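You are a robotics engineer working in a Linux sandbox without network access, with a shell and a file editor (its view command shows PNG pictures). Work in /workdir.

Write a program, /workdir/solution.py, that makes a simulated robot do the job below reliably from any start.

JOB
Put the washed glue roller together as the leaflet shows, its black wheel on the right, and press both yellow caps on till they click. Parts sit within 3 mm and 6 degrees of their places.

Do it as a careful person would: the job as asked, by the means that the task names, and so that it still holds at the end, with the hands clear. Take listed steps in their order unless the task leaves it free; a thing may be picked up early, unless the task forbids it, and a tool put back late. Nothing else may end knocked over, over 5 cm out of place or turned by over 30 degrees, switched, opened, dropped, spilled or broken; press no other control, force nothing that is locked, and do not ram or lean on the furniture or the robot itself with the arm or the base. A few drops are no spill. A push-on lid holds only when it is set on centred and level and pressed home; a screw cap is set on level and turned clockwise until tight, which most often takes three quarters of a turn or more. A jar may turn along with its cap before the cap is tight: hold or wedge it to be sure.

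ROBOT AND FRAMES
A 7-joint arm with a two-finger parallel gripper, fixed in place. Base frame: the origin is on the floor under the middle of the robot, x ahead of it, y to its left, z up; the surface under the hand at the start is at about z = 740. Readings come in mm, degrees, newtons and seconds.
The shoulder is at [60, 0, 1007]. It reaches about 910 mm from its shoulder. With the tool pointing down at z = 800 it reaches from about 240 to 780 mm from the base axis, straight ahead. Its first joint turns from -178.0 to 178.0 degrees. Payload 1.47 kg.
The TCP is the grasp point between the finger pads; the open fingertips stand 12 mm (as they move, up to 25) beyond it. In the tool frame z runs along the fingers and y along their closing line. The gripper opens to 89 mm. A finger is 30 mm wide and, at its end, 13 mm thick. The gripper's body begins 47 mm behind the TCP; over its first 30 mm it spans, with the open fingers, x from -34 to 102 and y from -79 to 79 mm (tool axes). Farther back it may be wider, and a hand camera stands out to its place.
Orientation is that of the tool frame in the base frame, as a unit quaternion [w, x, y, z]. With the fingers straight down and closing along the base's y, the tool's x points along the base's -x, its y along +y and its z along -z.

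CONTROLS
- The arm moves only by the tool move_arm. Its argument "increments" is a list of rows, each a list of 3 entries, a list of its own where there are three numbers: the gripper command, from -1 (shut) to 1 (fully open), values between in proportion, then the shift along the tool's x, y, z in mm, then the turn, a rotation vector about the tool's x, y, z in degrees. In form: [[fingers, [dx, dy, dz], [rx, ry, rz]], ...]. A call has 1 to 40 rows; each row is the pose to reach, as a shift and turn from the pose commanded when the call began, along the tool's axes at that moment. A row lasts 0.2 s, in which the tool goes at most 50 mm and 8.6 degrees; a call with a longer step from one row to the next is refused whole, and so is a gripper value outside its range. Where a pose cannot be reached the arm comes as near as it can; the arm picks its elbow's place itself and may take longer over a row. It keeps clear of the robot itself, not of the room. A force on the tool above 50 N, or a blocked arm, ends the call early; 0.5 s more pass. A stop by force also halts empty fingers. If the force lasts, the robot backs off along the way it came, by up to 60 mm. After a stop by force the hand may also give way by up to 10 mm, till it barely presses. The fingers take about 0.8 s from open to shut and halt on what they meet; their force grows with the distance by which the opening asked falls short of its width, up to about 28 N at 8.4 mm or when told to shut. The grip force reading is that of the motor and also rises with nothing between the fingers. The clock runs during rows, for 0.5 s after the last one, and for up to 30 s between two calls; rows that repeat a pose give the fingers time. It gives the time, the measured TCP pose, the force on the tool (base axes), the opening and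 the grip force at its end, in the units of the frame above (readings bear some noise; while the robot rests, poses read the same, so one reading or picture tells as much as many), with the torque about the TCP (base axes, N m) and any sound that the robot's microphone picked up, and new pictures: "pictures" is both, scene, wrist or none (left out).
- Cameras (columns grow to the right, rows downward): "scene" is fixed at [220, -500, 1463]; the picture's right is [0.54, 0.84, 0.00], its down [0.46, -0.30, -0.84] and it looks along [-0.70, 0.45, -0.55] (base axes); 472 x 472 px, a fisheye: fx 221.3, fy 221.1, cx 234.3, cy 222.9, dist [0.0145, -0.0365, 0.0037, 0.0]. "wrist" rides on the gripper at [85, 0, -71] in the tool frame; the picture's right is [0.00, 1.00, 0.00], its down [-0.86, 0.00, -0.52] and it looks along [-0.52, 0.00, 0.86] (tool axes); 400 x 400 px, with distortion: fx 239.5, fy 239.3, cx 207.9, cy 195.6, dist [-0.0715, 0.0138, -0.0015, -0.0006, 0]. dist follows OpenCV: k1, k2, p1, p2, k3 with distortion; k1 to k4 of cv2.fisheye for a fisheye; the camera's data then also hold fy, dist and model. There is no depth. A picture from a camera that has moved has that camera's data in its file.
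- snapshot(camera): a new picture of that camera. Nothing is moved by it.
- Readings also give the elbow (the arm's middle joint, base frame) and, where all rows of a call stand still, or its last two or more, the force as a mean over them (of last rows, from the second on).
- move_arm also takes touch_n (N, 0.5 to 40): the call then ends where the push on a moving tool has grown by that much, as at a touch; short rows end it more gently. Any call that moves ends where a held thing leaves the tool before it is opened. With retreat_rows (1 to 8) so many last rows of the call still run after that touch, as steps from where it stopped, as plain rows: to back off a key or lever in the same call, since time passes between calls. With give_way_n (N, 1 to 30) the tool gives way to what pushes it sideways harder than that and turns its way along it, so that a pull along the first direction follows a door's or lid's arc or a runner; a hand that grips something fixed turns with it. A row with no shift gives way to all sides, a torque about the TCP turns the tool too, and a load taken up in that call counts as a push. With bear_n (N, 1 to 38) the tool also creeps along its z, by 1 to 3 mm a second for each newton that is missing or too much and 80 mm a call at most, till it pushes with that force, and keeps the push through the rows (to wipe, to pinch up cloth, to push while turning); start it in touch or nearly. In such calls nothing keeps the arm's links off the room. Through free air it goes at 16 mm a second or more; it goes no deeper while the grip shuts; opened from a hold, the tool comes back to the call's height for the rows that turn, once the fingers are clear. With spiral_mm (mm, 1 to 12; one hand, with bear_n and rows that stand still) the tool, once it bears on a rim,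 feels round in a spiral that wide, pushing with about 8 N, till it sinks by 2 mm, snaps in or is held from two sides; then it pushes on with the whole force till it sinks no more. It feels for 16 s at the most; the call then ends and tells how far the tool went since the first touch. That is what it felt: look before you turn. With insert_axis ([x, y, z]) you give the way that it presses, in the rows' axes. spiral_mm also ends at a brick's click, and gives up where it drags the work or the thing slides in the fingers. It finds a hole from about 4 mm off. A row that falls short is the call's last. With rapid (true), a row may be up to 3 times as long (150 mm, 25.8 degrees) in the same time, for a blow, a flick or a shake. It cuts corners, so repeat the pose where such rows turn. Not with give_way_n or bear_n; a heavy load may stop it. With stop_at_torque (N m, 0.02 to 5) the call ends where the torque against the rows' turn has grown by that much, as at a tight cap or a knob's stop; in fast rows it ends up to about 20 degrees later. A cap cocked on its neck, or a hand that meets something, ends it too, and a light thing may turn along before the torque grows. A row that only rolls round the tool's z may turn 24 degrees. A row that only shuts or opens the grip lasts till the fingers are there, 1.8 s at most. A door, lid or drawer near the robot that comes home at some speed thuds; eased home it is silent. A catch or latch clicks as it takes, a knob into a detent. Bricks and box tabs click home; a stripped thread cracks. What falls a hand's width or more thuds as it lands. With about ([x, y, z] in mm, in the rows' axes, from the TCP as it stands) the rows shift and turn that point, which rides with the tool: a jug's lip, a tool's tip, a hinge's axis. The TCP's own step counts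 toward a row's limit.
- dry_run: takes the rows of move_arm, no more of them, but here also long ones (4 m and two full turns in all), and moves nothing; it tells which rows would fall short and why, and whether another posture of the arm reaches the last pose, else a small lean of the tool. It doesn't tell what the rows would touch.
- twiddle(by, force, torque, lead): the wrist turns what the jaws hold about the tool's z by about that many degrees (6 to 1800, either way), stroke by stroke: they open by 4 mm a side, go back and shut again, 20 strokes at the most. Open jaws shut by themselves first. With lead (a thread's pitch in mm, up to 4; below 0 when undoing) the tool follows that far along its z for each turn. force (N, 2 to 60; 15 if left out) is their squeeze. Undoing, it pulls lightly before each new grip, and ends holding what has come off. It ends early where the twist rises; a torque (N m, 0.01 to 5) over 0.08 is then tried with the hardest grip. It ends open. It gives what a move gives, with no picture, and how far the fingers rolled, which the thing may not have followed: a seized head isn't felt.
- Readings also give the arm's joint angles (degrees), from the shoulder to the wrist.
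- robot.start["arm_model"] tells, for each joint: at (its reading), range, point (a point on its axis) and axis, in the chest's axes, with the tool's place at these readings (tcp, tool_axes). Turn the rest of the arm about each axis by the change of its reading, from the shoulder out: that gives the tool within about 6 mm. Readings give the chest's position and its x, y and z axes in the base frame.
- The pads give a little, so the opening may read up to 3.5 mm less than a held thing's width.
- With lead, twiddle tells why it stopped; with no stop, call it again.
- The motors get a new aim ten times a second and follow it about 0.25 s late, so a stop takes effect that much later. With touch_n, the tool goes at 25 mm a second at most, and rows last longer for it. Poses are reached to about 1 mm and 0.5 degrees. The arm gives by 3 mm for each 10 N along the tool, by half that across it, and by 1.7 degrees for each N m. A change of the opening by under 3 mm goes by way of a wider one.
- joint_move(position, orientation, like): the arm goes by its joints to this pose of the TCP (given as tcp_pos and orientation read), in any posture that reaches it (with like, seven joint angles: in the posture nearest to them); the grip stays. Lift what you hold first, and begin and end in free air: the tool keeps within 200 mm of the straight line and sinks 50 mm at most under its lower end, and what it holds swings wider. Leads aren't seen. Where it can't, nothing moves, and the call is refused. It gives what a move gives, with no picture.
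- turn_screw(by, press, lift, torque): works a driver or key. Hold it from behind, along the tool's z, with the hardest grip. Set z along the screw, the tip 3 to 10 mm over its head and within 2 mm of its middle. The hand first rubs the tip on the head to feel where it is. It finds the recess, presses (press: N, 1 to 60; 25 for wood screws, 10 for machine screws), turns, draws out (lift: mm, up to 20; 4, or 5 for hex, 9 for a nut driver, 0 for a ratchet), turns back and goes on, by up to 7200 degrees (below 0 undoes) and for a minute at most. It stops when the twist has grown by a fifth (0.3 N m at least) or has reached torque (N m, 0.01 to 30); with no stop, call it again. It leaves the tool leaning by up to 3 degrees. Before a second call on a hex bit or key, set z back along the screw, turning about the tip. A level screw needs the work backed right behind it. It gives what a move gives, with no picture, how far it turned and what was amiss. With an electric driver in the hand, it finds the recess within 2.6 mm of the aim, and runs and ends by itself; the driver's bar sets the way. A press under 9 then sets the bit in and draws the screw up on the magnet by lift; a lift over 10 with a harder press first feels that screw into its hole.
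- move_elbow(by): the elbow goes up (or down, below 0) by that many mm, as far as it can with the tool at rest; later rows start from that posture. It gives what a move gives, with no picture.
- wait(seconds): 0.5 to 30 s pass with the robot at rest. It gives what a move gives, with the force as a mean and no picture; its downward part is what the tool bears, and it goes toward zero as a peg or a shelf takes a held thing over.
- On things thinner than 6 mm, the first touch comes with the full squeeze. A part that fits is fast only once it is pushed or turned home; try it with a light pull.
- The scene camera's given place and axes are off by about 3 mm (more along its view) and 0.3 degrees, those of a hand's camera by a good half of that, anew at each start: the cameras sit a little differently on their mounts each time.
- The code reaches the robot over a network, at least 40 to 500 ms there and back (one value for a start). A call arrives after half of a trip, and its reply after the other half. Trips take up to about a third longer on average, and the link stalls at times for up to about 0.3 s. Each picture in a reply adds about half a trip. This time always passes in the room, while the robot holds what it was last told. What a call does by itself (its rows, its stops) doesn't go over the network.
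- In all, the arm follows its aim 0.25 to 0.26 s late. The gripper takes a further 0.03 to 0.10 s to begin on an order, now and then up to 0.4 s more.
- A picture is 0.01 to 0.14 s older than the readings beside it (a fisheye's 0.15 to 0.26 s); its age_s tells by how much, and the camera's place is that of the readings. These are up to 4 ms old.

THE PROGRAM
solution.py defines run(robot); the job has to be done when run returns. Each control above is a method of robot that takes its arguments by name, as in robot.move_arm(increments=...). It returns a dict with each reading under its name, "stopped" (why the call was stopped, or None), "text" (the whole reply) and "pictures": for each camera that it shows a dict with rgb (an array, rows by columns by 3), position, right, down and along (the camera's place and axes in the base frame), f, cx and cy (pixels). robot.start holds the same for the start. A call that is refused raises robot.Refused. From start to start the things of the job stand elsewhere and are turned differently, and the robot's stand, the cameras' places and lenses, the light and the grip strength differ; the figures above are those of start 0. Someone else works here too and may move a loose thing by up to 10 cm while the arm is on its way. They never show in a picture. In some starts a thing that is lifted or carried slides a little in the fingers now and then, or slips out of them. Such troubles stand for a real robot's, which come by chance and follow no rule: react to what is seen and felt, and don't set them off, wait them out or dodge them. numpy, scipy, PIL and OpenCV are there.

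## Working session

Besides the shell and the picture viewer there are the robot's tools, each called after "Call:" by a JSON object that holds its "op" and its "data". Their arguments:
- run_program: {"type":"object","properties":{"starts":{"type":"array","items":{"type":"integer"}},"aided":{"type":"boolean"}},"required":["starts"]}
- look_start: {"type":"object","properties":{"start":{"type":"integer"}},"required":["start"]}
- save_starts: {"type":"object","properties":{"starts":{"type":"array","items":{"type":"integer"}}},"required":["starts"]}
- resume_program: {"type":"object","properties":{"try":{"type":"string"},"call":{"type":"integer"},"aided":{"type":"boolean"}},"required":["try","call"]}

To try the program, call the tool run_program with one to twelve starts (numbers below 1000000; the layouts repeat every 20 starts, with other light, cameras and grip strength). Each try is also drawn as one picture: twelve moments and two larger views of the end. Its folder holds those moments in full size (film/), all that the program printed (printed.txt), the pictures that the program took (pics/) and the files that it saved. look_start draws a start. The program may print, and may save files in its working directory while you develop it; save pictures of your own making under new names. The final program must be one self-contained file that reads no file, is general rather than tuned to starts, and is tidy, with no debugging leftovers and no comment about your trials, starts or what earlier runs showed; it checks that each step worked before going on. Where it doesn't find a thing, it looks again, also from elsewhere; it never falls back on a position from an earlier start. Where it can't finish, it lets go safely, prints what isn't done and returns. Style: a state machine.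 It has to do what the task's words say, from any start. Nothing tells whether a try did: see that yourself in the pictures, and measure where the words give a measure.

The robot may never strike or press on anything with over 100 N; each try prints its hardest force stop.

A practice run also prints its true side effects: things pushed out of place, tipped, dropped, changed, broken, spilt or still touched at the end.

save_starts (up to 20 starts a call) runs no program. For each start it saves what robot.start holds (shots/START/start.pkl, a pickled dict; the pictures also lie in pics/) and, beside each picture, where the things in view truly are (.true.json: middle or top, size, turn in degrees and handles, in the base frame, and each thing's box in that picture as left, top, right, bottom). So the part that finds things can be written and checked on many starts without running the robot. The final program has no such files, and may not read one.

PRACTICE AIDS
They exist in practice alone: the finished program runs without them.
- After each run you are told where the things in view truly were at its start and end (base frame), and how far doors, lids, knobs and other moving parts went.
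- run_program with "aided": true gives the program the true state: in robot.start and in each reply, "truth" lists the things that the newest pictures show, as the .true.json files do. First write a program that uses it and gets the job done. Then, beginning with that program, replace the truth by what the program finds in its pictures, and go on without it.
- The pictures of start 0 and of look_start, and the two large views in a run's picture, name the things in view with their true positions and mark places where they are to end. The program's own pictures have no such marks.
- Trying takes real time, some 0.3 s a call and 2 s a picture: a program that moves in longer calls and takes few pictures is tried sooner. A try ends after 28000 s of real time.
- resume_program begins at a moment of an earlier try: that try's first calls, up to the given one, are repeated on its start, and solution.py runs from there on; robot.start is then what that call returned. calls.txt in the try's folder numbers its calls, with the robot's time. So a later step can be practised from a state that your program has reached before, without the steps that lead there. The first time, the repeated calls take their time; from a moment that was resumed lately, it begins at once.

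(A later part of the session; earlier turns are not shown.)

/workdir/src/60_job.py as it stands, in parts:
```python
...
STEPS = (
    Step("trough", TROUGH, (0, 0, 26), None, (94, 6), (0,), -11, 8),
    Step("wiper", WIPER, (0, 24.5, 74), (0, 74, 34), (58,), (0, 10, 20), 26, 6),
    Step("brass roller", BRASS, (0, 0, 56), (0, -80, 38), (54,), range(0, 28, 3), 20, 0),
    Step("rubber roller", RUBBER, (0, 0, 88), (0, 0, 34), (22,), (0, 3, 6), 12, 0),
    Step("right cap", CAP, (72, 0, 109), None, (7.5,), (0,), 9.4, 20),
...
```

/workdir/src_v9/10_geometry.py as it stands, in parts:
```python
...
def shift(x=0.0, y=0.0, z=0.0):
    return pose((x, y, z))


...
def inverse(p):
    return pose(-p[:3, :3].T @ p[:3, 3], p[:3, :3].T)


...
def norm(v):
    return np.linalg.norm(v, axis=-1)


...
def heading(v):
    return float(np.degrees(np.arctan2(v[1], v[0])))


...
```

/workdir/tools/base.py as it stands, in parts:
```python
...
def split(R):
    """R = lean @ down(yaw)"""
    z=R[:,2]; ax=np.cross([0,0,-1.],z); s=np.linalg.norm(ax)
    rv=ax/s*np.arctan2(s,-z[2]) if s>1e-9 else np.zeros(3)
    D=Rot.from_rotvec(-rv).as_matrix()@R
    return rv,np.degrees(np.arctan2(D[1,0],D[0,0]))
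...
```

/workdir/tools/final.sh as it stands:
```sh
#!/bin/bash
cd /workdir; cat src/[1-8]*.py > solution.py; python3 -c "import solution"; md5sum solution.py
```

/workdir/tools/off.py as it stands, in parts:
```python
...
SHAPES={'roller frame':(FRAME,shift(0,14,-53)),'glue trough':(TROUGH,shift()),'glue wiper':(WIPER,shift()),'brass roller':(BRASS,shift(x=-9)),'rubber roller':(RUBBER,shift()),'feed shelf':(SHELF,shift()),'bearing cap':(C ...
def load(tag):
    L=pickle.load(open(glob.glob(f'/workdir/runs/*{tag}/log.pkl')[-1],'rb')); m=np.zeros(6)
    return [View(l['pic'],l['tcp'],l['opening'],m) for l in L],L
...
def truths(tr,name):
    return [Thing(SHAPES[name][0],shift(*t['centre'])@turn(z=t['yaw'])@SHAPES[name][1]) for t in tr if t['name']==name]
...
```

Call:
{"op": "run_program", "data": {"starts": [1120,1123,1125,1146,1131,1136,1138,1139], "aided": true}}

```text
start 1120: the program ran to its end; ended at 542 s after 330 calls; force stops 0; side effects: none; picture: runs/064_start1120/film.png
truly, at the start (base frame, mm): roller frame middle [237.0, 458.0, 793.0], turned -79.0 degrees; glue trough middle [17.0, 522.0, 754.0], turned -16.0 degrees; glue wiper middle [451.0, 324.0, 774.0], turned -45.0 degrees; brass roller middle [348.0, 208.0, 778.0], turned -45.0 degrees; rubber roller middle [399.0, 271.0, 774.0], turned -45.0 degrees; feed shelf middle [104.0, 681.0, 745.0], turned 80.0 degrees; bearing cap middle [209.0, 727.0, 750.0], turned -132.0 degrees; bearing cap middle [219.0, 644.0, 750.0], turned 38.0 degrees; roller leaflet middle [485.0, 595.0, 873.0], turned -45.0 degrees; metal spacer middle [651.0, 73.0, 755.0], turned -45.0 degrees; letter o block middle [606.0, 28.0, 757.0], turned -45.0 degrees
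truly, at the end (base frame, mm): roller frame middle [237.0, 458.0, 793.0], turned -79.0 degrees; glue trough middle [251.0, 461.0, 766.0], turned 101.0 degrees; glue wiper middle [275.0, 465.0, 814.0], turned -79.0 degrees; brass roller middle [252.0, 452.0, 796.0], turned -80.0 degrees; rubber roller middle [250.0, 460.0, 828.0], turned 101.0 degrees; feed shelf middle [196.0, 451.0, 811.0], turned 100.0 degrees; bearing cap middle [264.0, 390.0, 849.0], turned 101.0 degrees; bearing cap middle [237.0, 532.0, 849.0], turned -79.0 degrees; roller leaflet middle [485.0, 595.0, 873.0], turned -45.0 degrees
trough: it slipped out of the fingers
brass roller: it slipped out of the fingers
The glue roller is put together.

start 1123: the program ran to its end; ended at 667 s after 315 calls; force stops 0; side effects: none; picture: runs/064_start1123/film.png
truly, at the start (base frame, mm): roller frame middle [357.0, 379.0, 793.0], turned 147.0 degrees; glue trough middle [234.0, 505.0, 754.0], turned -137.0 degrees; glue wiper middle [593.0, 324.0, 774.0], turned -45.0 degrees; brass roller middle [490.0, 208.0, 778.0], turned -45.0 degrees; rubber roller middle [540.0, 271.0, 774.0], turned -45.0 degrees; feed shelf middle [484.0, 478.0, 745.0], turned -39.0 degrees; bearing cap middle [201.0, 598.0, 750.0], turned 2.0 degrees; bearing cap middle [353.0, 550.0, 750.0], turned 27.0 degrees
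truly, at the end (base frame, mm): roller frame middle [357.0, 379.0, 793.0], turned 147.0 degrees; glue trough middle [350.0, 368.0, 766.0], turned 147.0 degrees; glue wiper middle [336.0, 348.0, 814.0], turned -33.0 degrees; brass roller middle [342.0, 373.0, 796.0], turned 147.0 degrees; rubber roller middle [351.0, 368.0, 828.0], turned -33.0 degrees; feed shelf middle [380.0, 415.0, 811.0], turned 147.0 degrees; bearing cap middle [410.0, 329.0, 849.0], turned -33.0 degrees; bearing cap middle [289.0, 407.0, 849.0], turned 147.0 degrees; roller leaflet middle [570.0, 652.0, 873.0], turned -36.0 degrees
rubber roller: it slipped out of the fingers
right cap: it slipped out of the fingers
The glue roller is put together.

start 1125: the program ran to its end; ended at 610 s after 346 calls; force stops 0; side effects: none; picture: runs/064_start1125/film.png
truly, at the start (base frame, mm): roller frame middle [389.0, -26.0, 793.0], turned -97.0 degrees; glue trough middle [336.0, 273.0, 754.0], turned 69.0 degrees; glue wiper middle [498.0, -240.0, 774.0], turned -90.0 degrees; brass roller middle [344.0, -249.0, 778.0], turned -90.0 degrees; rubber roller middle [424.0, -240.0, 774.0], turned -90.0 degrees; feed shelf middle [507.0, 288.0, 745.0], turned -85.0 degrees; bearing cap middle [439.0, 217.0, 750.0], turned -69.0 degrees; bearing cap middle [467.0, 143.0, 750.0], turned -132.0 degrees; roller leaflet middle [686.0, 55.0, 873.0], turned -93.0 degrees
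truly, at the end (base frame, mm): roller frame middle [389.0, -26.0, 793.0], turned -97.0 degrees; glue trough middle [402.0, -26.0, 766.0], turned -97.0 degrees; glue wiper middle [426.0, -31.0, 814.0], turned -97.0 degrees; brass roller middle [400.0, -36.0, 796.0], turned -97.0 degrees; rubber roller middle [403.0, -28.0, 828.0], turned -97.0 degrees; feed shelf middle [347.0, -21.0, 811.0], turned 83.0 degrees; bearing cap middle [393.0, -99.0, 849.0], turned -97.0 degrees; bearing cap middle [411.0, 44.0, 849.0], turned -97.0 degrees; roller leaflet middle [686.0, 55.0, 873.0], turned -93.0 degrees
brass roller: it slipped out of the fingers
shelf: it slipped out of the fingers
The glue roller is put together.

start 1146: the program ran to its end; ended at 566 s after 323 calls; force stops 0; side effects: none; picture: runs/064_start1146/film.png
truly, at the start (base frame, mm): roller frame middle [522.0, 122.0, 793.0], turned -2.0 degrees; glue trough middle [471.0, 378.0, 754.0], turned -77.0 degrees; glue wiper middle [606.0, -87.0, 774.0], turned -92.0 degrees; brass roller middle [494.0, -99.0, 778.0], turned -90.0 degrees; rubber roller middle [574.0, -90.0, 774.0], turned -90.0 degrees; feed shelf middle [604.0, 416.0, 745.0], turned -102.0 degrees; bearing cap middle [755.0, 434.0, 750.0], turned -49.0 degrees; bearing cap middle [571.0, 254.0, 750.0], turned 128.0 degrees
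truly, at the end (base frame, mm): roller frame middle [522.0, 122.0, 793.0], turned -2.0 degrees; glue trough middle [522.0, 135.0, 766.0], turned 178.0 degrees; glue wiper middle [523.0, 160.0, 814.0], turned -3.0 degrees; brass roller middle [532.0, 135.0, 796.0], turned -2.0 degrees; rubber roller middle [523.0, 136.0, 828.0], turned -2.0 degrees; feed shelf middle [521.0, 80.0, 811.0], turned 177.0 degrees; bearing cap middle [595.0, 133.0, 849.0], turned -3.0 degrees; bearing cap middle [451.0, 139.0, 849.0], turned 177.0 degrees; roller leaflet middle [858.0, 89.0, 873.0], turned -83.0 degrees
rubber roller: it slipped out of the fingers
left cap: it slipped out of the fingers
The glue roller is put together.

start 1131: the program ran to its end; ended at 987 s after 487 calls; force stops 0; side effects: none; picture: runs/064_start1131/film.png
truly, at the start (base frame, mm): roller frame middle [359.0, 425.0, 793.0], turned 41.0 degrees; glue trough middle [177.0, 544.0, 754.0], turned -61.0 degrees; glue wiper middle [578.0, 308.0, 774.0], turned -48.0 degrees; brass roller middle [490.0, 208.0, 778.0], turned -45.0 degrees; rubber roller middle [540.0, 271.0, 774.0], turned -45.0 degrees; feed shelf middle [238.0, 670.0, 745.0], turned -115.0 degrees; bearing cap middle [384.0, 738.0, 750.0], turned -120.0 degrees; bearing cap middle [315.0, 557.0, 750.0], turned -127.0 degrees; roller leaflet middle [607.0, 590.0, 873.0], turned -40.0 degrees
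truly, at the end (base frame, mm): roller frame middle [359.0, 425.0, 793.0], turned 41.0 degrees; glue trough middle [350.0, 435.0, 766.0], turned -139.0 degrees; glue wiper middle [334.0, 454.0, 814.0], turned 41.0 degrees; brass roller middle [357.0, 442.0, 796.0], turned 41.0 degrees; rubber roller middle [350.0, 435.0, 828.0], turned 41.0 degrees; feed shelf middle [387.0, 393.0, 811.0], turned -138.0 degrees; bearing cap middle [404.0, 483.0, 849.0], turned -139.0 degrees; bearing cap middle [296.0, 388.0, 849.0], turned -139.0 degrees; roller leaflet middle [609.0, 590.0, 873.0], turned -40.0 degrees
wiper: it slipped out of the fingers
wiper: it is not where it was
brass roller: it slipped out of the fingers
brass roller: it slipped out of the fingers
right cap: it slipped out of the fingers
left cap: it slipped out of the fingers
left cap: it is not where it was
left cap: the hand met something on its way
The glue roller is put together.

start 1136: the program ran to its end; ended at 834 s after 381 calls; force stops 0; side effects: none; picture: runs/064_start1136/film.png
truly, at the start (base frame, mm): roller frame middle [251.0, 364.0, 793.0], turned 57.0 degrees; glue trough middle [112.0, 511.0, 754.0], turned 173.0 degrees; glue wiper middle [486.0, 288.0, 774.0], turned -45.0 degrees; brass roller middle [384.0, 173.0, 778.0], turned -45.0 degrees; rubber roller middle [434.0, 236.0, 774.0], turned -45.0 degrees; feed shelf middle [12.0, 600.0, 745.0], turned -166.0 degrees; bearing cap middle [223.0, 553.0, 750.0], turned -131.0 degrees; bearing cap middle [278.0, 545.0, 750.0], turned 116.0 degrees
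truly, at the end (base frame, mm): roller frame middle [251.0, 364.0, 793.0], turned 57.0 degrees; glue trough middle [239.0, 372.0, 766.0], turned 58.0 degrees; glue wiper middle [219.0, 385.0, 814.0], turned -122.0 degrees; brass roller middle [244.0, 379.0, 796.0], turned 57.0 degrees; rubber roller middle [239.0, 371.0, 828.0], turned 57.0 degrees; feed shelf middle [287.0, 342.0, 811.0], turned 58.0 degrees; bearing cap middle [278.0, 432.0, 849.0], turned 58.0 degrees; bearing cap middle [201.0, 311.0, 849.0], turned -123.0 degrees
trough: it is not where it was
brass roller: it slipped out of the fingers
brass roller: it had to be drawn into the open
brass roller: it had to be drawn into the open
brass roller: it had to be drawn into the open
shelf: it slipped out of the fingers
The glue roller is put together.

start 1138: the program ran to its end; ended at 581 s after 316 calls; force stops 0; side effects: none; picture: runs/064_start1138/film.png
truly, at the start (base frame, mm): roller frame middle [407.0, 120.0, 793.0], turned -13.0 degrees; glue trough middle [327.0, 352.0, 754.0], turned -65.0 degrees; glue wiper middle [498.0, -90.0, 774.0], turned -90.0 degrees; brass roller middle [344.0, -99.0, 778.0], turned -90.0 degrees; rubber roller middle [424.0, -90.0, 774.0], turned -90.0 degrees; feed shelf middle [470.0, 304.0, 745.0], turned 89.0 degrees; bearing cap middle [459.0, 445.0, 750.0], turned 116.0 degrees; bearing cap middle [533.0, 337.0, 750.0], turned 71.0 degrees; roller leaflet middle [717.0, 208.0, 873.0], turned -102.0 degrees
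truly, at the end (base frame, mm): roller frame middle [407.0, 120.0, 793.0], turned -13.0 degrees; glue trough middle [410.0, 133.0, 766.0], turned 167.0 degrees; glue wiper middle [415.0, 157.0, 814.0], turned -14.0 degrees; brass roller middle [420.0, 131.0, 796.0], turned -13.0 degrees; rubber roller middle [410.0, 134.0, 828.0], turned -13.0 degrees; feed shelf middle [397.0, 78.0, 811.0], turned -13.0 degrees; bearing cap middle [480.0, 117.0, 849.0], turned 166.0 degrees; bearing cap middle [340.0, 150.0, 849.0], turned 166.0 degrees; roller leaflet middle [717.0, 208.0, 873.0], turned -102.0 degrees
brass roller: it slipped out of the fingers
right cap: it slipped out of the fingers
The glue roller is put together.

start 1139: the program ran to its end; ended at 496 s after 308 calls; force stops 0; side effects: none; picture: runs/064_start1139/film.png
truly, at the start (base frame, mm): roller frame middle [258.0, 352.0, 793.0], turned -112.0 degrees; glue trough middle [-13.0, 523.0, 754.0], turned 168.0 degrees; glue wiper middle [473.0, 281.0, 774.0], turned -48.0 degrees; brass roller middle [384.0, 173.0, 778.0], turned -45.0 degrees; rubber roller middle [434.0, 236.0, 774.0], turned -45.0 degrees; feed shelf middle [66.0, 606.0, 745.0], turned -52.0 degrees; bearing cap middle [159.0, 609.0, 750.0], turned -72.0 degrees; bearing cap middle [203.0, 583.0, 750.0], turned 90.0 degrees; roller leaflet middle [458.0, 608.0, 873.0], turned -38.0 degrees
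truly, at the end (base frame, mm): roller frame middle [258.0, 352.0, 793.0], turned -112.0 degrees; glue trough middle [271.0, 346.0, 766.0], turned 68.0 degrees; glue wiper middle [293.0, 338.0, 814.0], turned -112.0 degrees; brass roller middle [267.0, 338.0, 796.0], turned -112.0 degrees; rubber roller middle [270.0, 346.0, 828.0], turned 67.0 degrees; feed shelf middle [218.0, 369.0, 811.0], turned -112.0 degrees; bearing cap middle [243.0, 280.0, 849.0], turned -112.0 degrees; bearing cap middle [298.0, 413.0, 849.0], turned 68.0 degrees
rubber roller: it slipped out of the fingers
left cap: it slipped out of the fingers
The glue roller is put together.
```

```bash
cd /workdir && export OMP_NUM_THREADS=1 OPENBLAS_NUM_THREADS=1 && cat > tools/tol.py <<'E'
exec(open('/workdir/tools/off.py').read())
res=collections.defaultdict(list)
for f in sorted(sum([glob.glob(f'runs/{p}_start*/log.pkl') for p in sys.argv[1:]],[])):
    L=pickle.load(open(f,'rb')); last={}
    for l in L[-8:]:
        tr=l.get('truth') or []
        for n in SHAPES:
            ts=truths(tr,n)
            if len(ts)>=len(last.get(n,[])) and ts: last[n]=ts
    if 'roller frame' not in last: continue
    fr=last['roller frame'][0].pose
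    for st in STEPS:
        for n,(s,_) in SHAPES.items():
            if s is st.shape and n in last:
                e=min(((inverse(fr@shift(*st.seat))@t.pose) for t in last[n]),key=lambda p:norm(p[:3,3]))
                if norm(e[:3,3])<15: res[st.name].append((*e[:3,3],(heading(e[:3,0])+90)%180-90,int(f.split('start')[1].split('/')[0])))
for k,v in res.items():
    v=np.array(v); d=norm(v[:,:3]); print(f'{k:14}',len(v),'mean',v[:,:4].mean(0),'sd',v[:,:4].std(0),'max|.|',np.abs(v[:,:4]).max(0),'worst',np.sort(d)[-3:],int(v[d.argmax(),4]))
E
python3 tools/tol.py 03[0-7] 058 059 064; grep -n "def frame_shape" -A28 src/20_shapes.py | cut -c1-130; grep -n "def trough_shape" -A14 src/20_shapes.py | cut -c1-130
```

```text
wiper          58 mean [ 0.18 -0.56  0.   -0.1 ] sd [0.54 0.48 0.   0.4 ] max|.| [1.2  1.61 0.   1.  ] worst [1.5  1.61 1.79] 319
trough         64 mean [-0.28 -0.38  0.    0.08] sd [0.97 0.63 0.   0.41] max|.| [2.62 1.84 0.   1.  ] worst [2.56 2.65 2.91] 1100
brass roller   53 mean [ 0.25 -0.5   0.    0.  ] sd [0.53 0.52 0.   0.34] max|.| [1.19 1.86 0.   1.  ] worst [1.44 1.66 1.91] 1125
rubber roller  53 mean [ 0.09 -0.45  0.    0.  ] sd [0.66 0.55 0.   0.27] max|.| [1.55 1.86 0.   1.  ] worst [1.79 1.81 2.  ] 157
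right cap      52 mean [ 0.09 -0.46  0.    0.04] sd [0.33 0.52 0.   0.44] max|.| [0.81 1.48 0.   1.  ] worst [1.44 1.48 1.48] 158
left cap       52 mean [ 0.08 -0.37  0.   -0.12] sd [0.36 0.61 0.   0.51] max|.| [0.94 1.53 0.   1.  ] worst [1.33 1.33 1.68] 157
shelf          51 mean [ 0.18 -0.49  0.    0.06] sd [0.64 0.57 0.   0.5 ] max|.| [1.71 1.53 0.   1.  ] worst [1.57 1.65 2.29] 164
139:def frame_shape():
140-    """Origin on the table between the axle slots; x to the right, the posts toward -y."""
141-    s = Shape("red", [shift()])
142-    s.box((-89.7, -81.8, 0), (89.7, 54.4, 10.3))
143-    s.box((-86, -78, 0), (86, 50.5, 12))
144-    for z in (10.3, 4.0):
145-        s.loop([(-89.7, -81.8), (89.7, -81.8), (89.7, 54.4), (-89.7, 54.4)], z, trim=4, spacing=4)
146-    s.paint((-84, -55, -20, 20, 55, 84), (-75, -42, -15, 15, 46), (12,))
147-    for side in (1, -1):
148-        inner, middle, outer = 66.1 * side, 72.0 * side, 78.0 * side
149-        s.box((inner, -23.9, 0), (outer, -4.6, 105.9))
150-        s.box((inner, -23.9, 0), (outer, 22.6, 52))
151-        s.box((inner, -23.9, 0), (outer, 37.9, 48))
152-        s.box((inner, 4.6, 0), (outer, 22.6, 105.9))
153-        s.box((inner, 26.4, 0), (outer, 37.9, 105.9))
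154-        s.box((middle, 4.6, 0), (outer, 37.9, 105.9))
155-        s.box((-50, 29.3 * side, 0), (50, 32.7 * side, 18))
156-        s.loop([(inner, -23.9), (outer, -23.9), (outer, -4.6), (inner, -4.6)], 105.9, spacing=2)
157-        s.loop([(inner, 4.6), (outer, 4.6), (outer, 37.9), (inner, 37.9), (inner, 26.4),
158-                (middle, 26.4), (middle, 22.6), (inner, 22.6)], 105.9, spacing=2)
159-        for x in (inner, outer):
160-            for y, z in ((-23.9, 12), (37.9, 12), (-4.6, 52), (4.6, 52)):
161-                s.edge((x, y, z), (x, y, 105.9), spacing=4)
162-        for y in (22.6, 26.4):
163-            s.edge((inner, y, 48), (inner, y, 105.9), spacing=4)
164-        s.edge((inner, -23.9, 12), (inner, 37.9, 12), spacing=4)
165-        s.paint((inner, outer), (-14, 13, 32), (40, 70, 98))
166-        s.rod((40 * side, -56, 0), 2, 12, 65.6, 6.8, coloured=True)
167-        s.rod((40 * side, -56, 0), 2, 65.6, 75.0, 3.5, outlined=False)
172:def trough_shape():
173-    s = Shape("grey", [shift(z=14), shift(z=13.5) @ turn(x=180), shift(z=27.7) @ turn(x=90),
174-                       shift(z=63.6) @ turn(y=90)], [turn(z=180)])
175-    s.regrips, s.lookalikes = (0, 2, 2, 1), [turn(x=180)]
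176-    s.box((-63.6, -27.7, -14), (63.6, 27.7, -11))
177-    for side in (1, -1):
178-        s.box((-63.6, 25.3 * side, -14), (63.6, 27.7 * side, 13.5))
179-        s.box((61.2 * side, -27.7, -14), (63.6 * side, 27.7, 13.5))
180-    s.grips = [Grip(1, 56, [(x, 0, 0) for x in (0, -18, 18, -46, 46)], (4, 0), 13, 0),
181-               Grip(2, 28, [(x, y, 0) for x in (0, -46, 46) for y in (14, -14)], (4,), 13, 2)]
182-    for x, y, radius in ((63.6, 27.7, 6.9), (61.2, 25.3, 4.5)):
183-        for side in (1, -1):
184-            s.edge((-56.7, y * side, 13.5), (56.7, y * side, 13.5), spacing=4)
185-            s.edge((x * side, -20.8, 13.5), (x * side, 20.8, 13.5), spacing=2)
186-        for angle, corner in zip(range(0, 360, 90), ((1, 1), (-1, 1), (-1, -1), (1, -1))):
```

```bash
cd /workdir && awk 'length>120 {print FILENAME": "FNR}' src/*.py; tools/final.sh && cp solution.py out/final_d.py; head -24 solution.py; grep -nE "open\(|pickle|truth|say\(|TODO|imwrite|start [0-9]" solution.py; python3 -m pyflakes solution.py 2>&1 | head
```

```text
8da6a2a8247a610f51847b94ff19a628  solution.py
"""Assemble the glue roller: trough, wiper, brass roller, rubber roller, two caps, shelf.

Every part is found by fitting its known outline to wrist-camera pictures, gripped where the
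hand is clear of all that is known, aimed by sight against the frame and seated by feel.
Lengths are in mm, angles in degrees, forces in N; poses are 4 x 4 matrices in the base frame.
"""
import collections
import functools
import itertools
import re

import cv2
import numpy as np
from scipy.linalg import block_diag
from scipy.spatial.transform import Rotation

TABLE = 740.0
SHOULDER = np.array([60.0, 0.0, 1007.0])
X, Y, Z = np.eye(3)


# ---------------------------------------------------------------- poses

def pose(position=(0, 0, 0), axes=None):
python3.13: No module named pyflakes
```

Call:
{"op": "run_program", "data": {"starts": [320,321,322,323,324,325,326,327,328,329]}}

```text
start 320: the program ran to its end; ended at 590 s after 355 calls; force stops 0; side effects: none; picture: runs/065_start320/film.png
truly, at the start (base frame, mm): roller frame middle [237.0, 458.0, 793.0], turned -79.0 degrees; glue trough middle [17.0, 522.0, 754.0], turned -16.0 degrees; glue wiper middle [451.0, 324.0, 774.0], turned -45.0 degrees; brass roller middle [348.0, 208.0, 778.0], turned -45.0 degrees; rubber roller middle [399.0, 271.0, 774.0], turned -45.0 degrees; feed shelf middle [104.0, 681.0, 745.0], turned 80.0 degrees; bearing cap middle [209.0, 727.0, 750.0], turned -132.0 degrees; bearing cap middle [219.0, 644.0, 750.0], turned 38.0 degrees
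truly, at the end (base frame, mm): roller frame middle [237.0, 458.0, 793.0], turned -79.0 degrees; glue trough middle [250.0, 459.0, 766.0], turned -79.0 degrees; glue wiper middle [274.0, 465.0, 814.0], turned -79.0 degrees; brass roller middle [252.0, 453.0, 796.0], turned -80.0 degrees; rubber roller middle [250.0, 460.0, 828.0], turned 101.0 degrees; feed shelf middle [196.0, 450.0, 811.0], turned 101.0 degrees; bearing cap middle [264.0, 390.0, 849.0], turned 101.0 degrees; bearing cap middle [237.0, 532.0, 849.0], turned 101.0 degrees; roller leaflet middle [485.0, 595.0, 873.0], turned -45.0 degrees
trough: it slipped out of the fingers
rubber roller: the hand met something on its way
left cap: it slipped out of the fingers
shelf: it slipped out of the fingers
shelf: it had to be drawn into the open
The glue roller is put together.

start 321: the program ran to its end; ended at 609 s after 299 calls; force stops 0; side effects: none; picture: runs/065_start321/film.png
truly, at the start (base frame, mm): roller frame middle [416.0, 96.0, 793.0], turned -80.0 degrees; glue trough middle [335.0, 295.0, 754.0], turned -117.0 degrees; glue wiper middle [458.0, -143.0, 765.0], turned -79.0 degrees; brass roller middle [344.0, -149.0, 778.0], turned -90.0 degrees; rubber roller middle [424.0, -140.0, 774.0], turned -90.0 degrees; feed shelf middle [433.0, 305.0, 745.0], turned -90.0 degrees; bearing cap middle [492.0, 397.0, 750.0], turned 66.0 degrees; bearing cap middle [517.0, 327.0, 750.0], turned 44.0 degrees; roller leaflet middle [664.0, 200.0, 873.0], turned -93.0 degrees
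truly, at the end (base frame, mm): roller frame middle [416.0, 96.0, 793.0], turned -80.0 degrees; glue trough middle [429.0, 97.0, 766.0], turned 101.0 degrees; glue wiper middle [454.0, 102.0, 814.0], turned -80.0 degrees; brass roller middle [431.0, 89.0, 796.0], turned -80.0 degrees; rubber roller middle [430.0, 98.0, 828.0], turned -80.0 degrees; feed shelf middle [374.0, 89.0, 811.0], turned 100.0 degrees; bearing cap middle [442.0, 27.0, 849.0], turned 100.0 degrees; bearing cap middle [416.0, 169.0, 849.0], turned 100.0 degrees; roller leaflet middle [664.0, 200.0, 873.0], turned -93.0 degrees
brass roller: it did not go in
The glue roller is put together.

start 322: the program ran to its end; ended at 492 s after 259 calls; force stops 0; side effects: none; picture: runs/065_start322/film.png
truly, at the start (base frame, mm): roller frame middle [355.0, 400.0, 793.0], turned 29.0 degrees; glue trough middle [175.0, 481.0, 754.0], turned -72.0 degrees; glue wiper middle [622.0, 286.0, 774.0], turned -53.0 degrees; brass roller middle [525.0, 173.0, 778.0], turned -45.0 degrees; rubber roller middle [575.0, 236.0, 774.0], turned -45.0 degrees; feed shelf middle [339.0, 627.0, 745.0], turned -38.0 degrees; bearing cap middle [267.0, 564.0, 750.0], turned 97.0 degrees; bearing cap middle [230.0, 686.0, 750.0], turned -158.0 degrees
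truly, at the end (base frame, mm): roller frame middle [355.0, 400.0, 793.0], turned 29.0 degrees; glue trough middle [349.0, 412.0, 766.0], turned -151.0 degrees; glue wiper middle [337.0, 434.0, 814.0], turned 29.0 degrees; brass roller middle [357.0, 417.0, 796.0], turned 29.0 degrees; rubber roller middle [349.0, 412.0, 828.0], turned 29.0 degrees; feed shelf middle [376.0, 363.0, 811.0], turned -151.0 degrees; bearing cap middle [412.0, 447.0, 849.0], turned -151.0 degrees; bearing cap middle [285.0, 378.0, 849.0], turned -151.0 degrees
The glue roller is put together.

start 323: the program ran to its end; ended at 660 s after 322 calls; force stops 0; side effects: none; picture: runs/065_start323/film.png
truly, at the start (base frame, mm): roller frame middle [357.0, 379.0, 793.0], turned 147.0 degrees; glue trough middle [234.0, 505.0, 754.0], turned -137.0 degrees; glue wiper middle [593.0, 324.0, 774.0], turned -45.0 degrees; brass roller middle [490.0, 208.0, 778.0], turned -45.0 degrees; rubber roller middle [540.0, 271.0, 774.0], turned -45.0 degrees; feed shelf middle [484.0, 478.0, 745.0], turned -39.0 degrees; bearing cap middle [201.0, 598.0, 750.0], turned 2.0 degrees; bearing cap middle [353.0, 550.0, 750.0], turned 27.0 degrees
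truly, at the end (base frame, mm): roller frame middle [357.0, 379.0, 793.0], turned 147.0 degrees; glue trough middle [349.0, 368.0, 766.0], turned 147.0 degrees; glue wiper middle [337.0, 348.0, 814.0], turned -33.0 degrees; brass roller middle [342.0, 374.0, 796.0], turned 147.0 degrees; rubber roller middle [349.0, 368.0, 828.0], turned -33.0 degrees; feed shelf middle [381.0, 415.0, 811.0], turned 147.0 degrees; bearing cap middle [410.0, 329.0, 849.0], turned -33.0 degrees; bearing cap middle [289.0, 407.0, 849.0], turned -34.0 degrees; roller leaflet middle [570.0, 652.0, 873.0], turned -36.0 degrees
wiper: it slipped out of the fingers
left cap: it slipped out of the fingers
left cap: it is not where it was
The glue roller is put together.

start 324: the program ran to its end; ended at 549 s after 314 calls; force stops 0; side effects: none; picture: runs/065_start324/film.png
truly, at the start (base frame, mm): roller frame middle [428.0, 66.0, 793.0], turned -83.0 degrees; glue trough middle [369.0, 325.0, 754.0], turned 163.0 degrees; glue wiper middle [498.0, -190.0, 774.0], turned -90.0 degrees; brass roller middle [344.0, -199.0, 778.0], turned -90.0 degrees; rubber roller middle [424.0, -190.0, 774.0], turned -90.0 degrees; feed shelf middle [513.0, 362.0, 745.0], turned -117.0 degrees; bearing cap middle [473.0, 265.0, 750.0], turned 29.0 degrees; bearing cap middle [539.0, 215.0, 750.0], turned 27.0 degrees; roller leaflet middle [705.0, 17.0, 873.0], turned -96.0 degrees
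truly, at the end (base frame, mm): roller frame middle [428.0, 66.0, 793.0], turned -83.0 degrees; glue trough middle [441.0, 69.0, 766.0], turned 98.0 degrees; glue wiper middle [465.0, 71.0, 814.0], turned -83.0 degrees; brass roller middle [443.0, 59.0, 796.0], turned -83.0 degrees; rubber roller middle [441.0, 68.0, 828.0], turned 97.0 degrees; feed shelf middle [386.0, 61.0, 811.0], turned 98.0 degrees; bearing cap middle [451.0, -3.0, 849.0], turned -83.0 degrees; bearing cap middle [432.0, 140.0, 849.0], turned -83.0 degrees; roller leaflet middle [705.0, 17.0, 873.0], turned -96.0 degrees
right cap: it is not where it was
The glue roller is put together.

start 325: the program ran to its end; ended at 566 s after 282 calls; force stops 0; side effects: none; picture: runs/065_start325/film.png
truly, at the start (base frame, mm): roller frame middle [389.0, -26.0, 793.0], turned -97.0 degrees; glue trough middle [336.0, 273.0, 754.0], turned 69.0 degrees; glue wiper middle [498.0, -240.0, 774.0], turned -90.0 degrees; brass roller middle [344.0, -249.0, 778.0], turned -90.0 degrees; rubber roller middle [424.0, -240.0, 774.0], turned -90.0 degrees; feed shelf middle [507.0, 288.0, 745.0], turned -85.0 degrees; bearing cap middle [439.0, 217.0, 750.0], turned -69.0 degrees; bearing cap middle [467.0, 143.0, 750.0], turned -132.0 degrees; roller leaflet middle [686.0, 55.0, 873.0], turned -93.0 degrees
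truly, at the end (base frame, mm): roller frame middle [389.0, -26.0, 793.0], turned -97.0 degrees; glue trough middle [403.0, -28.0, 766.0], turned -97.0 degrees; glue wiper middle [426.0, -31.0, 814.0], turned -97.0 degrees; brass roller middle [401.0, -36.0, 796.0], turned -97.0 degrees; rubber roller middle [402.0, -28.0, 828.0], turned -97.0 degrees; feed shelf middle [346.0, -20.0, 811.0], turned -97.0 degrees; bearing cap middle [411.0, 44.0, 849.0], turned -97.0 degrees; bearing cap middle [393.0, -99.0, 849.0], turned -97.0 degrees; roller leaflet middle [686.0, 55.0, 873.0], turned -93.0 degrees
trough: it is not where it was
The glue roller is put together.

start 326: the program ran to its end; ended at 771 s after 352 calls; force stops 0; side effects: none; picture: runs/065_start326/film.png
truly, at the start (base frame, mm): roller frame middle [522.0, 122.0, 793.0], turned -2.0 degrees; glue trough middle [471.0, 378.0, 754.0], turned -77.0 degrees; glue wiper middle [606.0, -87.0, 774.0], turned -92.0 degrees; brass roller middle [494.0, -99.0, 778.0], turned -90.0 degrees; rubber roller middle [574.0, -90.0, 774.0], turned -90.0 degrees; feed shelf middle [604.0, 416.0, 745.0], turned -102.0 degrees; bearing cap middle [755.0, 434.0, 750.0], turned -49.0 degrees; bearing cap middle [571.0, 254.0, 750.0], turned 128.0 degrees; roller leaflet middle [858.0, 89.0, 873.0], turned -83.0 degrees
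truly, at the end (base frame, mm): roller frame middle [522.0, 122.0, 793.0], turned -2.0 degrees; glue trough middle [522.0, 136.0, 766.0], turned 178.0 degrees; glue wiper middle [524.0, 160.0, 814.0], turned -2.0 degrees; brass roller middle [533.0, 135.0, 796.0], turned -2.0 degrees; rubber roller middle [523.0, 136.0, 828.0], turned -2.0 degrees; feed shelf middle [521.0, 80.0, 811.0], turned 178.0 degrees; bearing cap middle [451.0, 138.0, 849.0], turned -2.0 degrees; bearing cap middle [595.0, 133.0, 849.0], turned 178.0 degrees
wiper: it is not where it was
The glue roller is put together.

start 327: the program ran to its end; ended at 464 s after 269 calls; force stops 0; side effects: none; picture: runs/065_start327/film.png
truly, at the start (base frame, mm): roller frame middle [307.0, 409.0, 793.0], turned -31.0 degrees; glue trough middle [85.0, 459.0, 754.0], turned -67.0 degrees; glue wiper middle [522.0, 253.0, 774.0], turned -45.0 degrees; brass roller middle [419.0, 138.0, 778.0], turned -45.0 degrees; rubber roller middle [469.0, 201.0, 774.0], turned -45.0 degrees; feed shelf middle [145.0, 536.0, 745.0], turned -46.0 degrees; roller leaflet middle [534.0, 537.0, 873.0], turned -39.0 degrees
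truly, at the end (base frame, mm): roller frame middle [307.0, 409.0, 793.0], turned -31.0 degrees; glue trough middle [314.0, 422.0, 766.0], turned 150.0 degrees; glue wiper middle [327.0, 442.0, 814.0], turned -30.0 degrees; brass roller middle [322.0, 416.0, 796.0], turned -31.0 degrees; rubber roller middle [314.0, 421.0, 828.0], turned -30.0 degrees; feed shelf middle [286.0, 373.0, 811.0], turned -31.0 degrees; bearing cap middle [376.0, 385.0, 849.0], turned 149.0 degrees; bearing cap middle [252.0, 458.0, 849.0], turned 149.0 degrees; roller leaflet middle [534.0, 537.0, 873.0], turned -39.0 degrees
The glue roller is put together.

start 328: the program ran to its end; ended at 511 s after 279 calls; force stops 0; side effects: none; picture: runs/065_start328/film.png
truly, at the start (base frame, mm): roller frame middle [278.0, 406.0, 793.0], turned -37.0 degrees; glue trough middle [33.0, 598.0, 754.0], turned 174.0 degrees; glue wiper middle [516.0, 314.0, 774.0], turned -58.0 degrees; brass roller middle [419.0, 208.0, 778.0], turned -45.0 degrees; rubber roller middle [469.0, 271.0, 774.0], turned -45.0 degrees; feed shelf middle [176.0, 533.0, 745.0], turned 34.0 degrees; bearing cap middle [127.0, 711.0, 750.0], turned -9.0 degrees; bearing cap middle [324.0, 629.0, 750.0], turned 56.0 degrees; letter w block middle [631.0, -18.0, 757.0], turned -43.0 degrees; letter o block middle [677.0, 28.0, 757.0], turned -45.0 degrees; metal spacer middle [722.0, 73.0, 755.0], turned -45.0 degrees; letter e block middle [671.0, -57.0, 757.0], turned -42.0 degrees; letter a block middle [716.0, -12.0, 757.0], turned -45.0 degrees; roller leaflet middle [590.0, 526.0, 873.0], turned -28.0 degrees; letter f block middle [762.0, 33.0, 757.0], turned -44.0 degrees
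truly, at the end (base frame, mm): roller frame middle [278.0, 406.0, 793.0], turned -37.0 degrees; glue trough middle [286.0, 417.0, 766.0], turned -37.0 degrees; glue wiper middle [300.0, 436.0, 814.0], turned -37.0 degrees; brass roller middle [293.0, 411.0, 796.0], turned -37.0 degrees; rubber roller middle [285.0, 417.0, 828.0], turned -37.0 degrees; feed shelf middle [252.0, 372.0, 811.0], turned -37.0 degrees; bearing cap middle [228.0, 460.0, 849.0], turned -36.0 degrees; bearing cap middle [343.0, 373.0, 849.0], turned -36.0 degrees
The glue roller is put together.

start 329: the program ran to its end; ended at 453 s after 278 calls; force stops 0; side effects: none; picture: runs/065_start329/film.png
truly, at the start (base frame, mm): roller frame middle [332.0, 447.0, 793.0], turned -17.0 degrees; glue trough middle [16.0, 578.0, 754.0], turned 150.0 degrees; glue wiper middle [522.0, 324.0, 774.0], turned -45.0 degrees; brass roller middle [419.0, 208.0, 778.0], turned -45.0 degrees; rubber roller middle [469.0, 271.0, 774.0], turned -45.0 degrees; feed shelf middle [80.0, 649.0, 745.0], turned 139.0 degrees; bearing cap middle [246.0, 671.0, 750.0], turned -102.0 degrees; bearing cap middle [188.0, 513.0, 750.0], turned 89.0 degrees
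truly, at the end (base frame, mm): roller frame middle [332.0, 447.0, 793.0], turned -17.0 degrees; glue trough middle [337.0, 458.0, 766.0], turned -17.0 degrees; glue wiper middle [343.0, 483.0, 814.0], turned -17.0 degrees; brass roller middle [345.0, 457.0, 796.0], turned -17.0 degrees; rubber roller middle [335.0, 459.0, 828.0], turned -17.0 degrees; feed shelf middle [320.0, 406.0, 811.0], turned -17.0 degrees; bearing cap middle [405.0, 439.0, 849.0], turned 163.0 degrees; bearing cap middle [267.0, 481.0, 849.0], turned -17.0 degrees; roller leaflet middle [571.0, 602.0, 873.0], turned -49.0 degrees
The glue roller is put together.
```

Call:
{"op": "run_program", "data": {"starts": [330,331,332,333,334,335,336,337,338,339]}}

```text
start 330: the program ran to its end; ended at 486 s after 273 calls; force stops 0; side effects: none; picture: runs/066_start330/film.png
truly, at the start (base frame, mm): roller frame middle [285.0, 324.0, 793.0], turned 158.0 degrees; glue trough middle [92.0, 450.0, 754.0], turned 113.0 degrees; glue wiper middle [557.0, 218.0, 774.0], turned -45.0 degrees; brass roller middle [454.0, 102.0, 778.0], turned -45.0 degrees; rubber roller middle [505.0, 165.0, 774.0], turned -45.0 degrees; feed shelf middle [174.0, 556.0, 745.0], turned -161.0 degrees; bearing cap middle [317.0, 711.0, 750.0], turned -81.0 degrees; bearing cap middle [314.0, 504.0, 750.0], turned 27.0 degrees
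truly, at the end (base frame, mm): roller frame middle [285.0, 324.0, 793.0], turned 159.0 degrees; glue trough middle [280.0, 312.0, 766.0], turned -22.0 degrees; glue wiper middle [271.0, 289.0, 814.0], turned -21.0 degrees; brass roller middle [271.0, 315.0, 796.0], turned 158.0 degrees; rubber roller middle [279.0, 312.0, 828.0], turned -21.0 degrees; feed shelf middle [300.0, 364.0, 811.0], turned 158.0 degrees; bearing cap middle [213.0, 338.0, 849.0], turned 159.0 degrees; bearing cap middle [347.0, 285.0, 849.0], turned -21.0 degrees; roller leaflet middle [513.0, 536.0, 873.0], turned -48.0 degrees
The glue roller is put together.

start 331: the program ran to its end; ended at 609 s after 321 calls; force stops 0; side effects: none; picture: runs/066_start331/film.png
truly, at the start (base frame, mm): roller frame middle [359.0, 425.0, 793.0], turned 41.0 degrees; glue trough middle [177.0, 544.0, 754.0], turned -61.0 degrees; glue wiper middle [578.0, 308.0, 774.0], turned -48.0 degrees; brass roller middle [490.0, 208.0, 778.0], turned -45.0 degrees; rubber roller middle [540.0, 271.0, 774.0], turned -45.0 degrees; feed shelf middle [238.0, 670.0, 745.0], turned -115.0 degrees; bearing cap middle [384.0, 738.0, 750.0], turned -120.0 degrees; bearing cap middle [315.0, 557.0, 750.0], turned -127.0 degrees; roller leaflet middle [607.0, 590.0, 873.0], turned -40.0 degrees
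truly, at the end (base frame, mm): roller frame middle [359.0, 425.0, 793.0], turned 41.0 degrees; glue trough middle [351.0, 435.0, 766.0], turned -139.0 degrees; glue wiper middle [334.0, 454.0, 814.0], turned 41.0 degrees; brass roller middle [357.0, 442.0, 796.0], turned 41.0 degrees; rubber roller middle [350.0, 436.0, 828.0], turned 41.0 degrees; feed shelf middle [387.0, 394.0, 811.0], turned -139.0 degrees; bearing cap middle [296.0, 388.0, 849.0], turned -139.0 degrees; bearing cap middle [404.0, 483.0, 849.0], turned -139.0 degrees; roller leaflet middle [607.0, 590.0, 873.0], turned -40.0 degrees
trough: it is not where it was
rubber roller: it slipped out of the fingers
left cap: it had to be drawn into the open
The glue roller is put together.

start 332: the program ran to its end; ended at 513 s after 302 calls; force stops 0; side effects: none; picture: runs/066_start332/film.png
truly, at the start (base frame, mm): roller frame middle [437.0, 76.0, 793.0], turned -34.0 degrees; glue trough middle [332.0, 374.0, 754.0], turned -48.0 degrees; glue wiper middle [498.0, -140.0, 774.0], turned -90.0 degrees; brass roller middle [344.0, -149.0, 778.0], turned -90.0 degrees; rubber roller middle [424.0, -140.0, 774.0], turned -90.0 degrees; feed shelf middle [480.0, 369.0, 745.0], turned 75.0 degrees; bearing cap middle [688.0, 289.0, 750.0], turned 104.0 degrees; bearing cap middle [502.0, 241.0, 750.0], turned 176.0 degrees; roller leaflet middle [679.0, -39.0, 873.0], turned -85.0 degrees
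truly, at the end (base frame, mm): roller frame middle [437.0, 76.0, 793.0], turned -34.0 degrees; glue trough middle [446.0, 86.0, 766.0], turned 146.0 degrees; glue wiper middle [458.0, 108.0, 814.0], turned -35.0 degrees; brass roller middle [451.0, 83.0, 796.0], turned -34.0 degrees; rubber roller middle [444.0, 88.0, 828.0], turned -34.0 degrees; feed shelf middle [413.0, 41.0, 811.0], turned -34.0 degrees; bearing cap middle [504.0, 47.0, 849.0], turned 146.0 degrees; bearing cap middle [385.0, 128.0, 849.0], turned 145.0 degrees; roller leaflet middle [679.0, -39.0, 873.0], turned -85.0 degrees
trough: it is not where it was
The glue roller is put together.

start 333: the program ran to its end; ended at 495 s after 265 calls; force stops 0; side effects: none; picture: runs/066_start333/film.png
truly, at the start (base frame, mm): roller frame middle [367.0, 424.0, 793.0], turned -168.0 degrees; glue trough middle [134.0, 529.0, 754.0], turned 82.0 degrees; glue wiper middle [593.0, 324.0, 774.0], turned -45.0 degrees; brass roller middle [490.0, 208.0, 778.0], turned -45.0 degrees; rubber roller middle [540.0, 271.0, 774.0], turned -45.0 degrees; feed shelf middle [313.0, 684.0, 745.0], turned 32.0 degrees; bearing cap middle [168.0, 692.0, 750.0], turned -99.0 degrees; bearing cap middle [378.0, 639.0, 750.0], turned -137.0 degrees
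truly, at the end (base frame, mm): roller frame middle [367.0, 424.0, 793.0], turned -168.0 degrees; glue trough middle [370.0, 411.0, 766.0], turned 13.0 degrees; glue wiper middle [374.0, 387.0, 814.0], turned 13.0 degrees; brass roller middle [361.0, 409.0, 796.0], turned -167.0 degrees; rubber roller middle [368.0, 411.0, 828.0], turned 12.0 degrees; feed shelf middle [357.0, 466.0, 811.0], turned 12.0 degrees; bearing cap middle [299.0, 395.0, 849.0], turned -167.0 degrees; bearing cap middle [440.0, 426.0, 849.0], turned -167.0 degrees; roller leaflet middle [670.0, 541.0, 873.0], turned -37.0 degrees
The glue roller is put together.

start 334: the program ran to its end; ended at 625 s after 300 calls; force stops 0; side effects: none; picture: runs/066_start334/film.png
truly, at the start (base frame, mm): roller frame middle [343.0, 376.0, 793.0], turned 146.0 degrees; glue trough middle [274.0, 581.0, 754.0], turned -44.0 degrees; glue wiper middle [593.0, 324.0, 774.0], turned -45.0 degrees; brass roller middle [490.0, 208.0, 778.0], turned -45.0 degrees; rubber roller middle [540.0, 271.0, 774.0], turned -45.0 degrees; feed shelf middle [404.0, 581.0, 745.0], turned -38.0 degrees; bearing cap middle [267.0, 709.0, 750.0], turned 104.0 degrees; bearing cap middle [347.0, 662.0, 750.0], turned -57.0 degrees
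truly, at the end (base frame, mm): roller frame middle [343.0, 376.0, 793.0], turned 146.0 degrees; glue trough middle [337.0, 364.0, 766.0], turned 146.0 degrees; glue wiper middle [322.0, 345.0, 814.0], turned -34.0 degrees; brass roller middle [328.0, 370.0, 796.0], turned 146.0 degrees; rubber roller middle [336.0, 365.0, 828.0], turned -34.0 degrees; feed shelf middle [367.0, 412.0, 811.0], turned 146.0 degrees; bearing cap middle [395.0, 325.0, 849.0], turned 146.0 degrees; bearing cap middle [276.0, 405.0, 849.0], turned -33.0 degrees; roller leaflet middle [522.0, 688.0, 873.0], turned -45.0 degrees
shelf: it slipped out of the fingers
The glue roller is put together.

start 335: the program ran to its end; ended at 493 s after 294 calls; force stops 0; side effects: none; picture: runs/066_start335/film.png
truly, at the start (base frame, mm): roller frame middle [256.0, 442.0, 793.0], turned -49.0 degrees; glue trough middle [42.0, 580.0, 754.0], turned 136.0 degrees; glue wiper middle [522.0, 324.0, 774.0], turned -45.0 degrees; brass roller middle [419.0, 208.0, 778.0], turned -45.0 degrees; rubber roller middle [469.0, 271.0, 774.0], turned -45.0 degrees; feed shelf middle [137.0, 615.0, 745.0], turned -30.0 degrees; bearing cap middle [188.0, 753.0, 750.0], turned -11.0 degrees; bearing cap middle [270.0, 602.0, 750.0], turned -45.0 degrees; roller leaflet middle [578.0, 546.0, 873.0], turned -33.0 degrees
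truly, at the end (base frame, mm): roller frame middle [256.0, 442.0, 793.0], turned -49.0 degrees; glue trough middle [267.0, 451.0, 766.0], turned 131.0 degrees; glue wiper middle [286.0, 466.0, 814.0], turned -50.0 degrees; brass roller middle [273.0, 444.0, 796.0], turned -49.0 degrees; rubber roller middle [267.0, 451.0, 828.0], turned 131.0 degrees; feed shelf middle [223.0, 414.0, 811.0], turned -49.0 degrees; bearing cap middle [220.0, 505.0, 849.0], turned -49.0 degrees; bearing cap middle [314.0, 396.0, 849.0], turned -50.0 degrees
The glue roller is put together.

start 336: the program ran to its end; ended at 476 s after 271 calls; force stops 0; side effects: none; picture: runs/066_start336/film.png
truly, at the start (base frame, mm): roller frame middle [251.0, 364.0, 793.0], turned 57.0 degrees; glue trough middle [112.0, 511.0, 754.0], turned 173.0 degrees; glue wiper middle [486.0, 288.0, 774.0], turned -45.0 degrees; brass roller middle [384.0, 173.0, 778.0], turned -45.0 degrees; rubber roller middle [434.0, 236.0, 774.0], turned -45.0 degrees; feed shelf middle [12.0, 600.0, 745.0], turned -166.0 degrees; bearing cap middle [223.0, 553.0, 750.0], turned -131.0 degrees; bearing cap middle [278.0, 545.0, 750.0], turned 116.0 degrees
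truly, at the end (base frame, mm): roller frame middle [251.0, 364.0, 793.0], turned 57.0 degrees; glue trough middle [240.0, 371.0, 766.0], turned -123.0 degrees; glue wiper middle [219.0, 385.0, 814.0], turned 58.0 degrees; brass roller middle [244.0, 380.0, 796.0], turned 57.0 degrees; rubber roller middle [240.0, 371.0, 828.0], turned 58.0 degrees; feed shelf middle [287.0, 342.0, 811.0], turned 57.0 degrees; bearing cap middle [278.0, 432.0, 849.0], turned 58.0 degrees; bearing cap middle [201.0, 311.0, 849.0], turned -123.0 degrees
The glue roller is put together.

start 337: the program ran to its end; ended at 517 s after 276 calls; force stops 0; side effects: none; picture: runs/066_start337/film.png
truly, at the start (base frame, mm): roller frame middle [303.0, 412.0, 793.0], turned -6.0 degrees; glue trough middle [148.0, 522.0, 754.0], turned 39.0 degrees; glue wiper middle [522.0, 324.0, 774.0], turned -45.0 degrees; brass roller middle [419.0, 208.0, 778.0], turned -45.0 degrees; rubber roller middle [469.0, 271.0, 774.0], turned -45.0 degrees; feed shelf middle [73.0, 626.0, 745.0], turned -7.0 degrees; bearing cap middle [224.0, 647.0, 750.0], turned -92.0 degrees; bearing cap middle [270.0, 619.0, 750.0], turned 177.0 degrees; letter w block middle [631.0, -18.0, 757.0], turned -43.0 degrees; letter o block middle [677.0, 28.0, 757.0], turned -45.0 degrees; metal spacer middle [722.0, 73.0, 755.0], turned -45.0 degrees; letter e block middle [671.0, -57.0, 757.0], turned -42.0 degrees; letter a block middle [716.0, -12.0, 757.0], turned -45.0 degrees
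truly, at the end (base frame, mm): roller frame middle [303.0, 412.0, 793.0], turned -6.0 degrees; glue trough middle [304.0, 425.0, 766.0], turned -5.0 degrees; glue wiper middle [306.0, 449.0, 814.0], turned -6.0 degrees; brass roller middle [314.0, 424.0, 796.0], turned -5.0 degrees; rubber roller middle [304.0, 426.0, 828.0], turned -5.0 degrees; feed shelf middle [298.0, 369.0, 811.0], turned -5.0 degrees; bearing cap middle [232.0, 432.0, 849.0], turned -5.0 degrees; bearing cap middle [376.0, 418.0, 849.0], turned 175.0 degrees; roller leaflet middle [525.0, 593.0, 873.0], turned -46.0 degrees
The glue roller is put together.

start 338: the program ran to its end; ended at 606 s after 346 calls; force stops 0; side effects: none; picture: runs/066_start338/film.png
truly, at the start (base frame, mm): roller frame middle [407.0, 120.0, 793.0], turned -13.0 degrees; glue trough middle [327.0, 352.0, 754.0], turned -65.0 degrees; glue wiper middle [498.0, -90.0, 774.0], turned -90.0 degrees; brass roller middle [344.0, -99.0, 778.0], turned -90.0 degrees; rubber roller middle [424.0, -90.0, 774.0], turned -90.0 degrees; feed shelf middle [470.0, 304.0, 745.0], turned 89.0 degrees; bearing cap middle [533.0, 337.0, 750.0], turned 71.0 degrees; letter o block middle [398.0, -409.0, 757.0], turned -90.0 degrees
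truly, at the end (base frame, mm): roller frame middle [407.0, 120.0, 793.0], turned -13.0 degrees; glue trough middle [410.0, 133.0, 766.0], turned 167.0 degrees; glue wiper middle [416.0, 157.0, 814.0], turned -13.0 degrees; brass roller middle [418.0, 131.0, 796.0], turned -14.0 degrees; rubber roller middle [410.0, 134.0, 828.0], turned 167.0 degrees; feed shelf middle [397.0, 79.0, 811.0], turned -13.0 degrees; bearing cap middle [480.0, 117.0, 849.0], turned 166.0 degrees; bearing cap middle [340.0, 150.0, 849.0], turned 166.0 degrees; roller leaflet middle [717.0, 208.0, 873.0], turned -102.0 degrees
brass roller: it slipped out of the fingers
rubber roller: it slipped out of the fingers
shelf: it slipped out of the fingers
The glue roller is put together.

start 339: the program ran to its end; ended at 554 s after 301 calls; force stops 0; side effects: none; picture: runs/066_start339/film.png
truly, at the start (base frame, mm): roller frame middle [258.0, 352.0, 793.0], turned -112.0 degrees; glue trough middle [-13.0, 523.0, 754.0], turned 168.0 degrees; glue wiper middle [473.0, 281.0, 774.0], turned -48.0 degrees; brass roller middle [384.0, 173.0, 778.0], turned -45.0 degrees; rubber roller middle [434.0, 236.0, 774.0], turned -45.0 degrees; feed shelf middle [66.0, 606.0, 745.0], turned -52.0 degrees; bearing cap middle [159.0, 609.0, 750.0], turned -72.0 degrees; bearing cap middle [203.0, 583.0, 750.0], turned 90.0 degrees; letter w block middle [596.0, -53.0, 757.0], turned -43.0 degrees; letter o block middle [641.0, -8.0, 757.0], turned -45.0 degrees; metal spacer middle [687.0, 37.0, 755.0], turned -45.0 degrees; letter e block middle [636.0, -93.0, 757.0], turned -42.0 degrees; letter a block middle [681.0, -47.0, 757.0], turned -45.0 degrees; letter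 f block middle [726.0, -2.0, 757.0], turned -44.0 degrees; letter e block middle [675.0, -132.0, 757.0], turned -49.0 degrees; letter u block middle [766.0, -42.0, 757.0], turned -44.0 degrees
truly, at the end (base frame, mm): roller frame middle [258.0, 352.0, 793.0], turned -112.0 degrees; glue trough middle [270.0, 347.0, 766.0], turned 68.0 degrees; glue wiper middle [293.0, 337.0, 814.0], turned -113.0 degrees; brass roller middle [267.0, 339.0, 796.0], turned -113.0 degrees; rubber roller middle [270.0, 347.0, 828.0], turned 68.0 degrees; feed shelf middle [218.0, 368.0, 811.0], turned -113.0 degrees; bearing cap middle [243.0, 280.0, 849.0], turned -112.0 degrees; bearing cap middle [298.0, 413.0, 849.0], turned -113.0 degrees
left cap: it is not where it was
The glue roller is put together.
```

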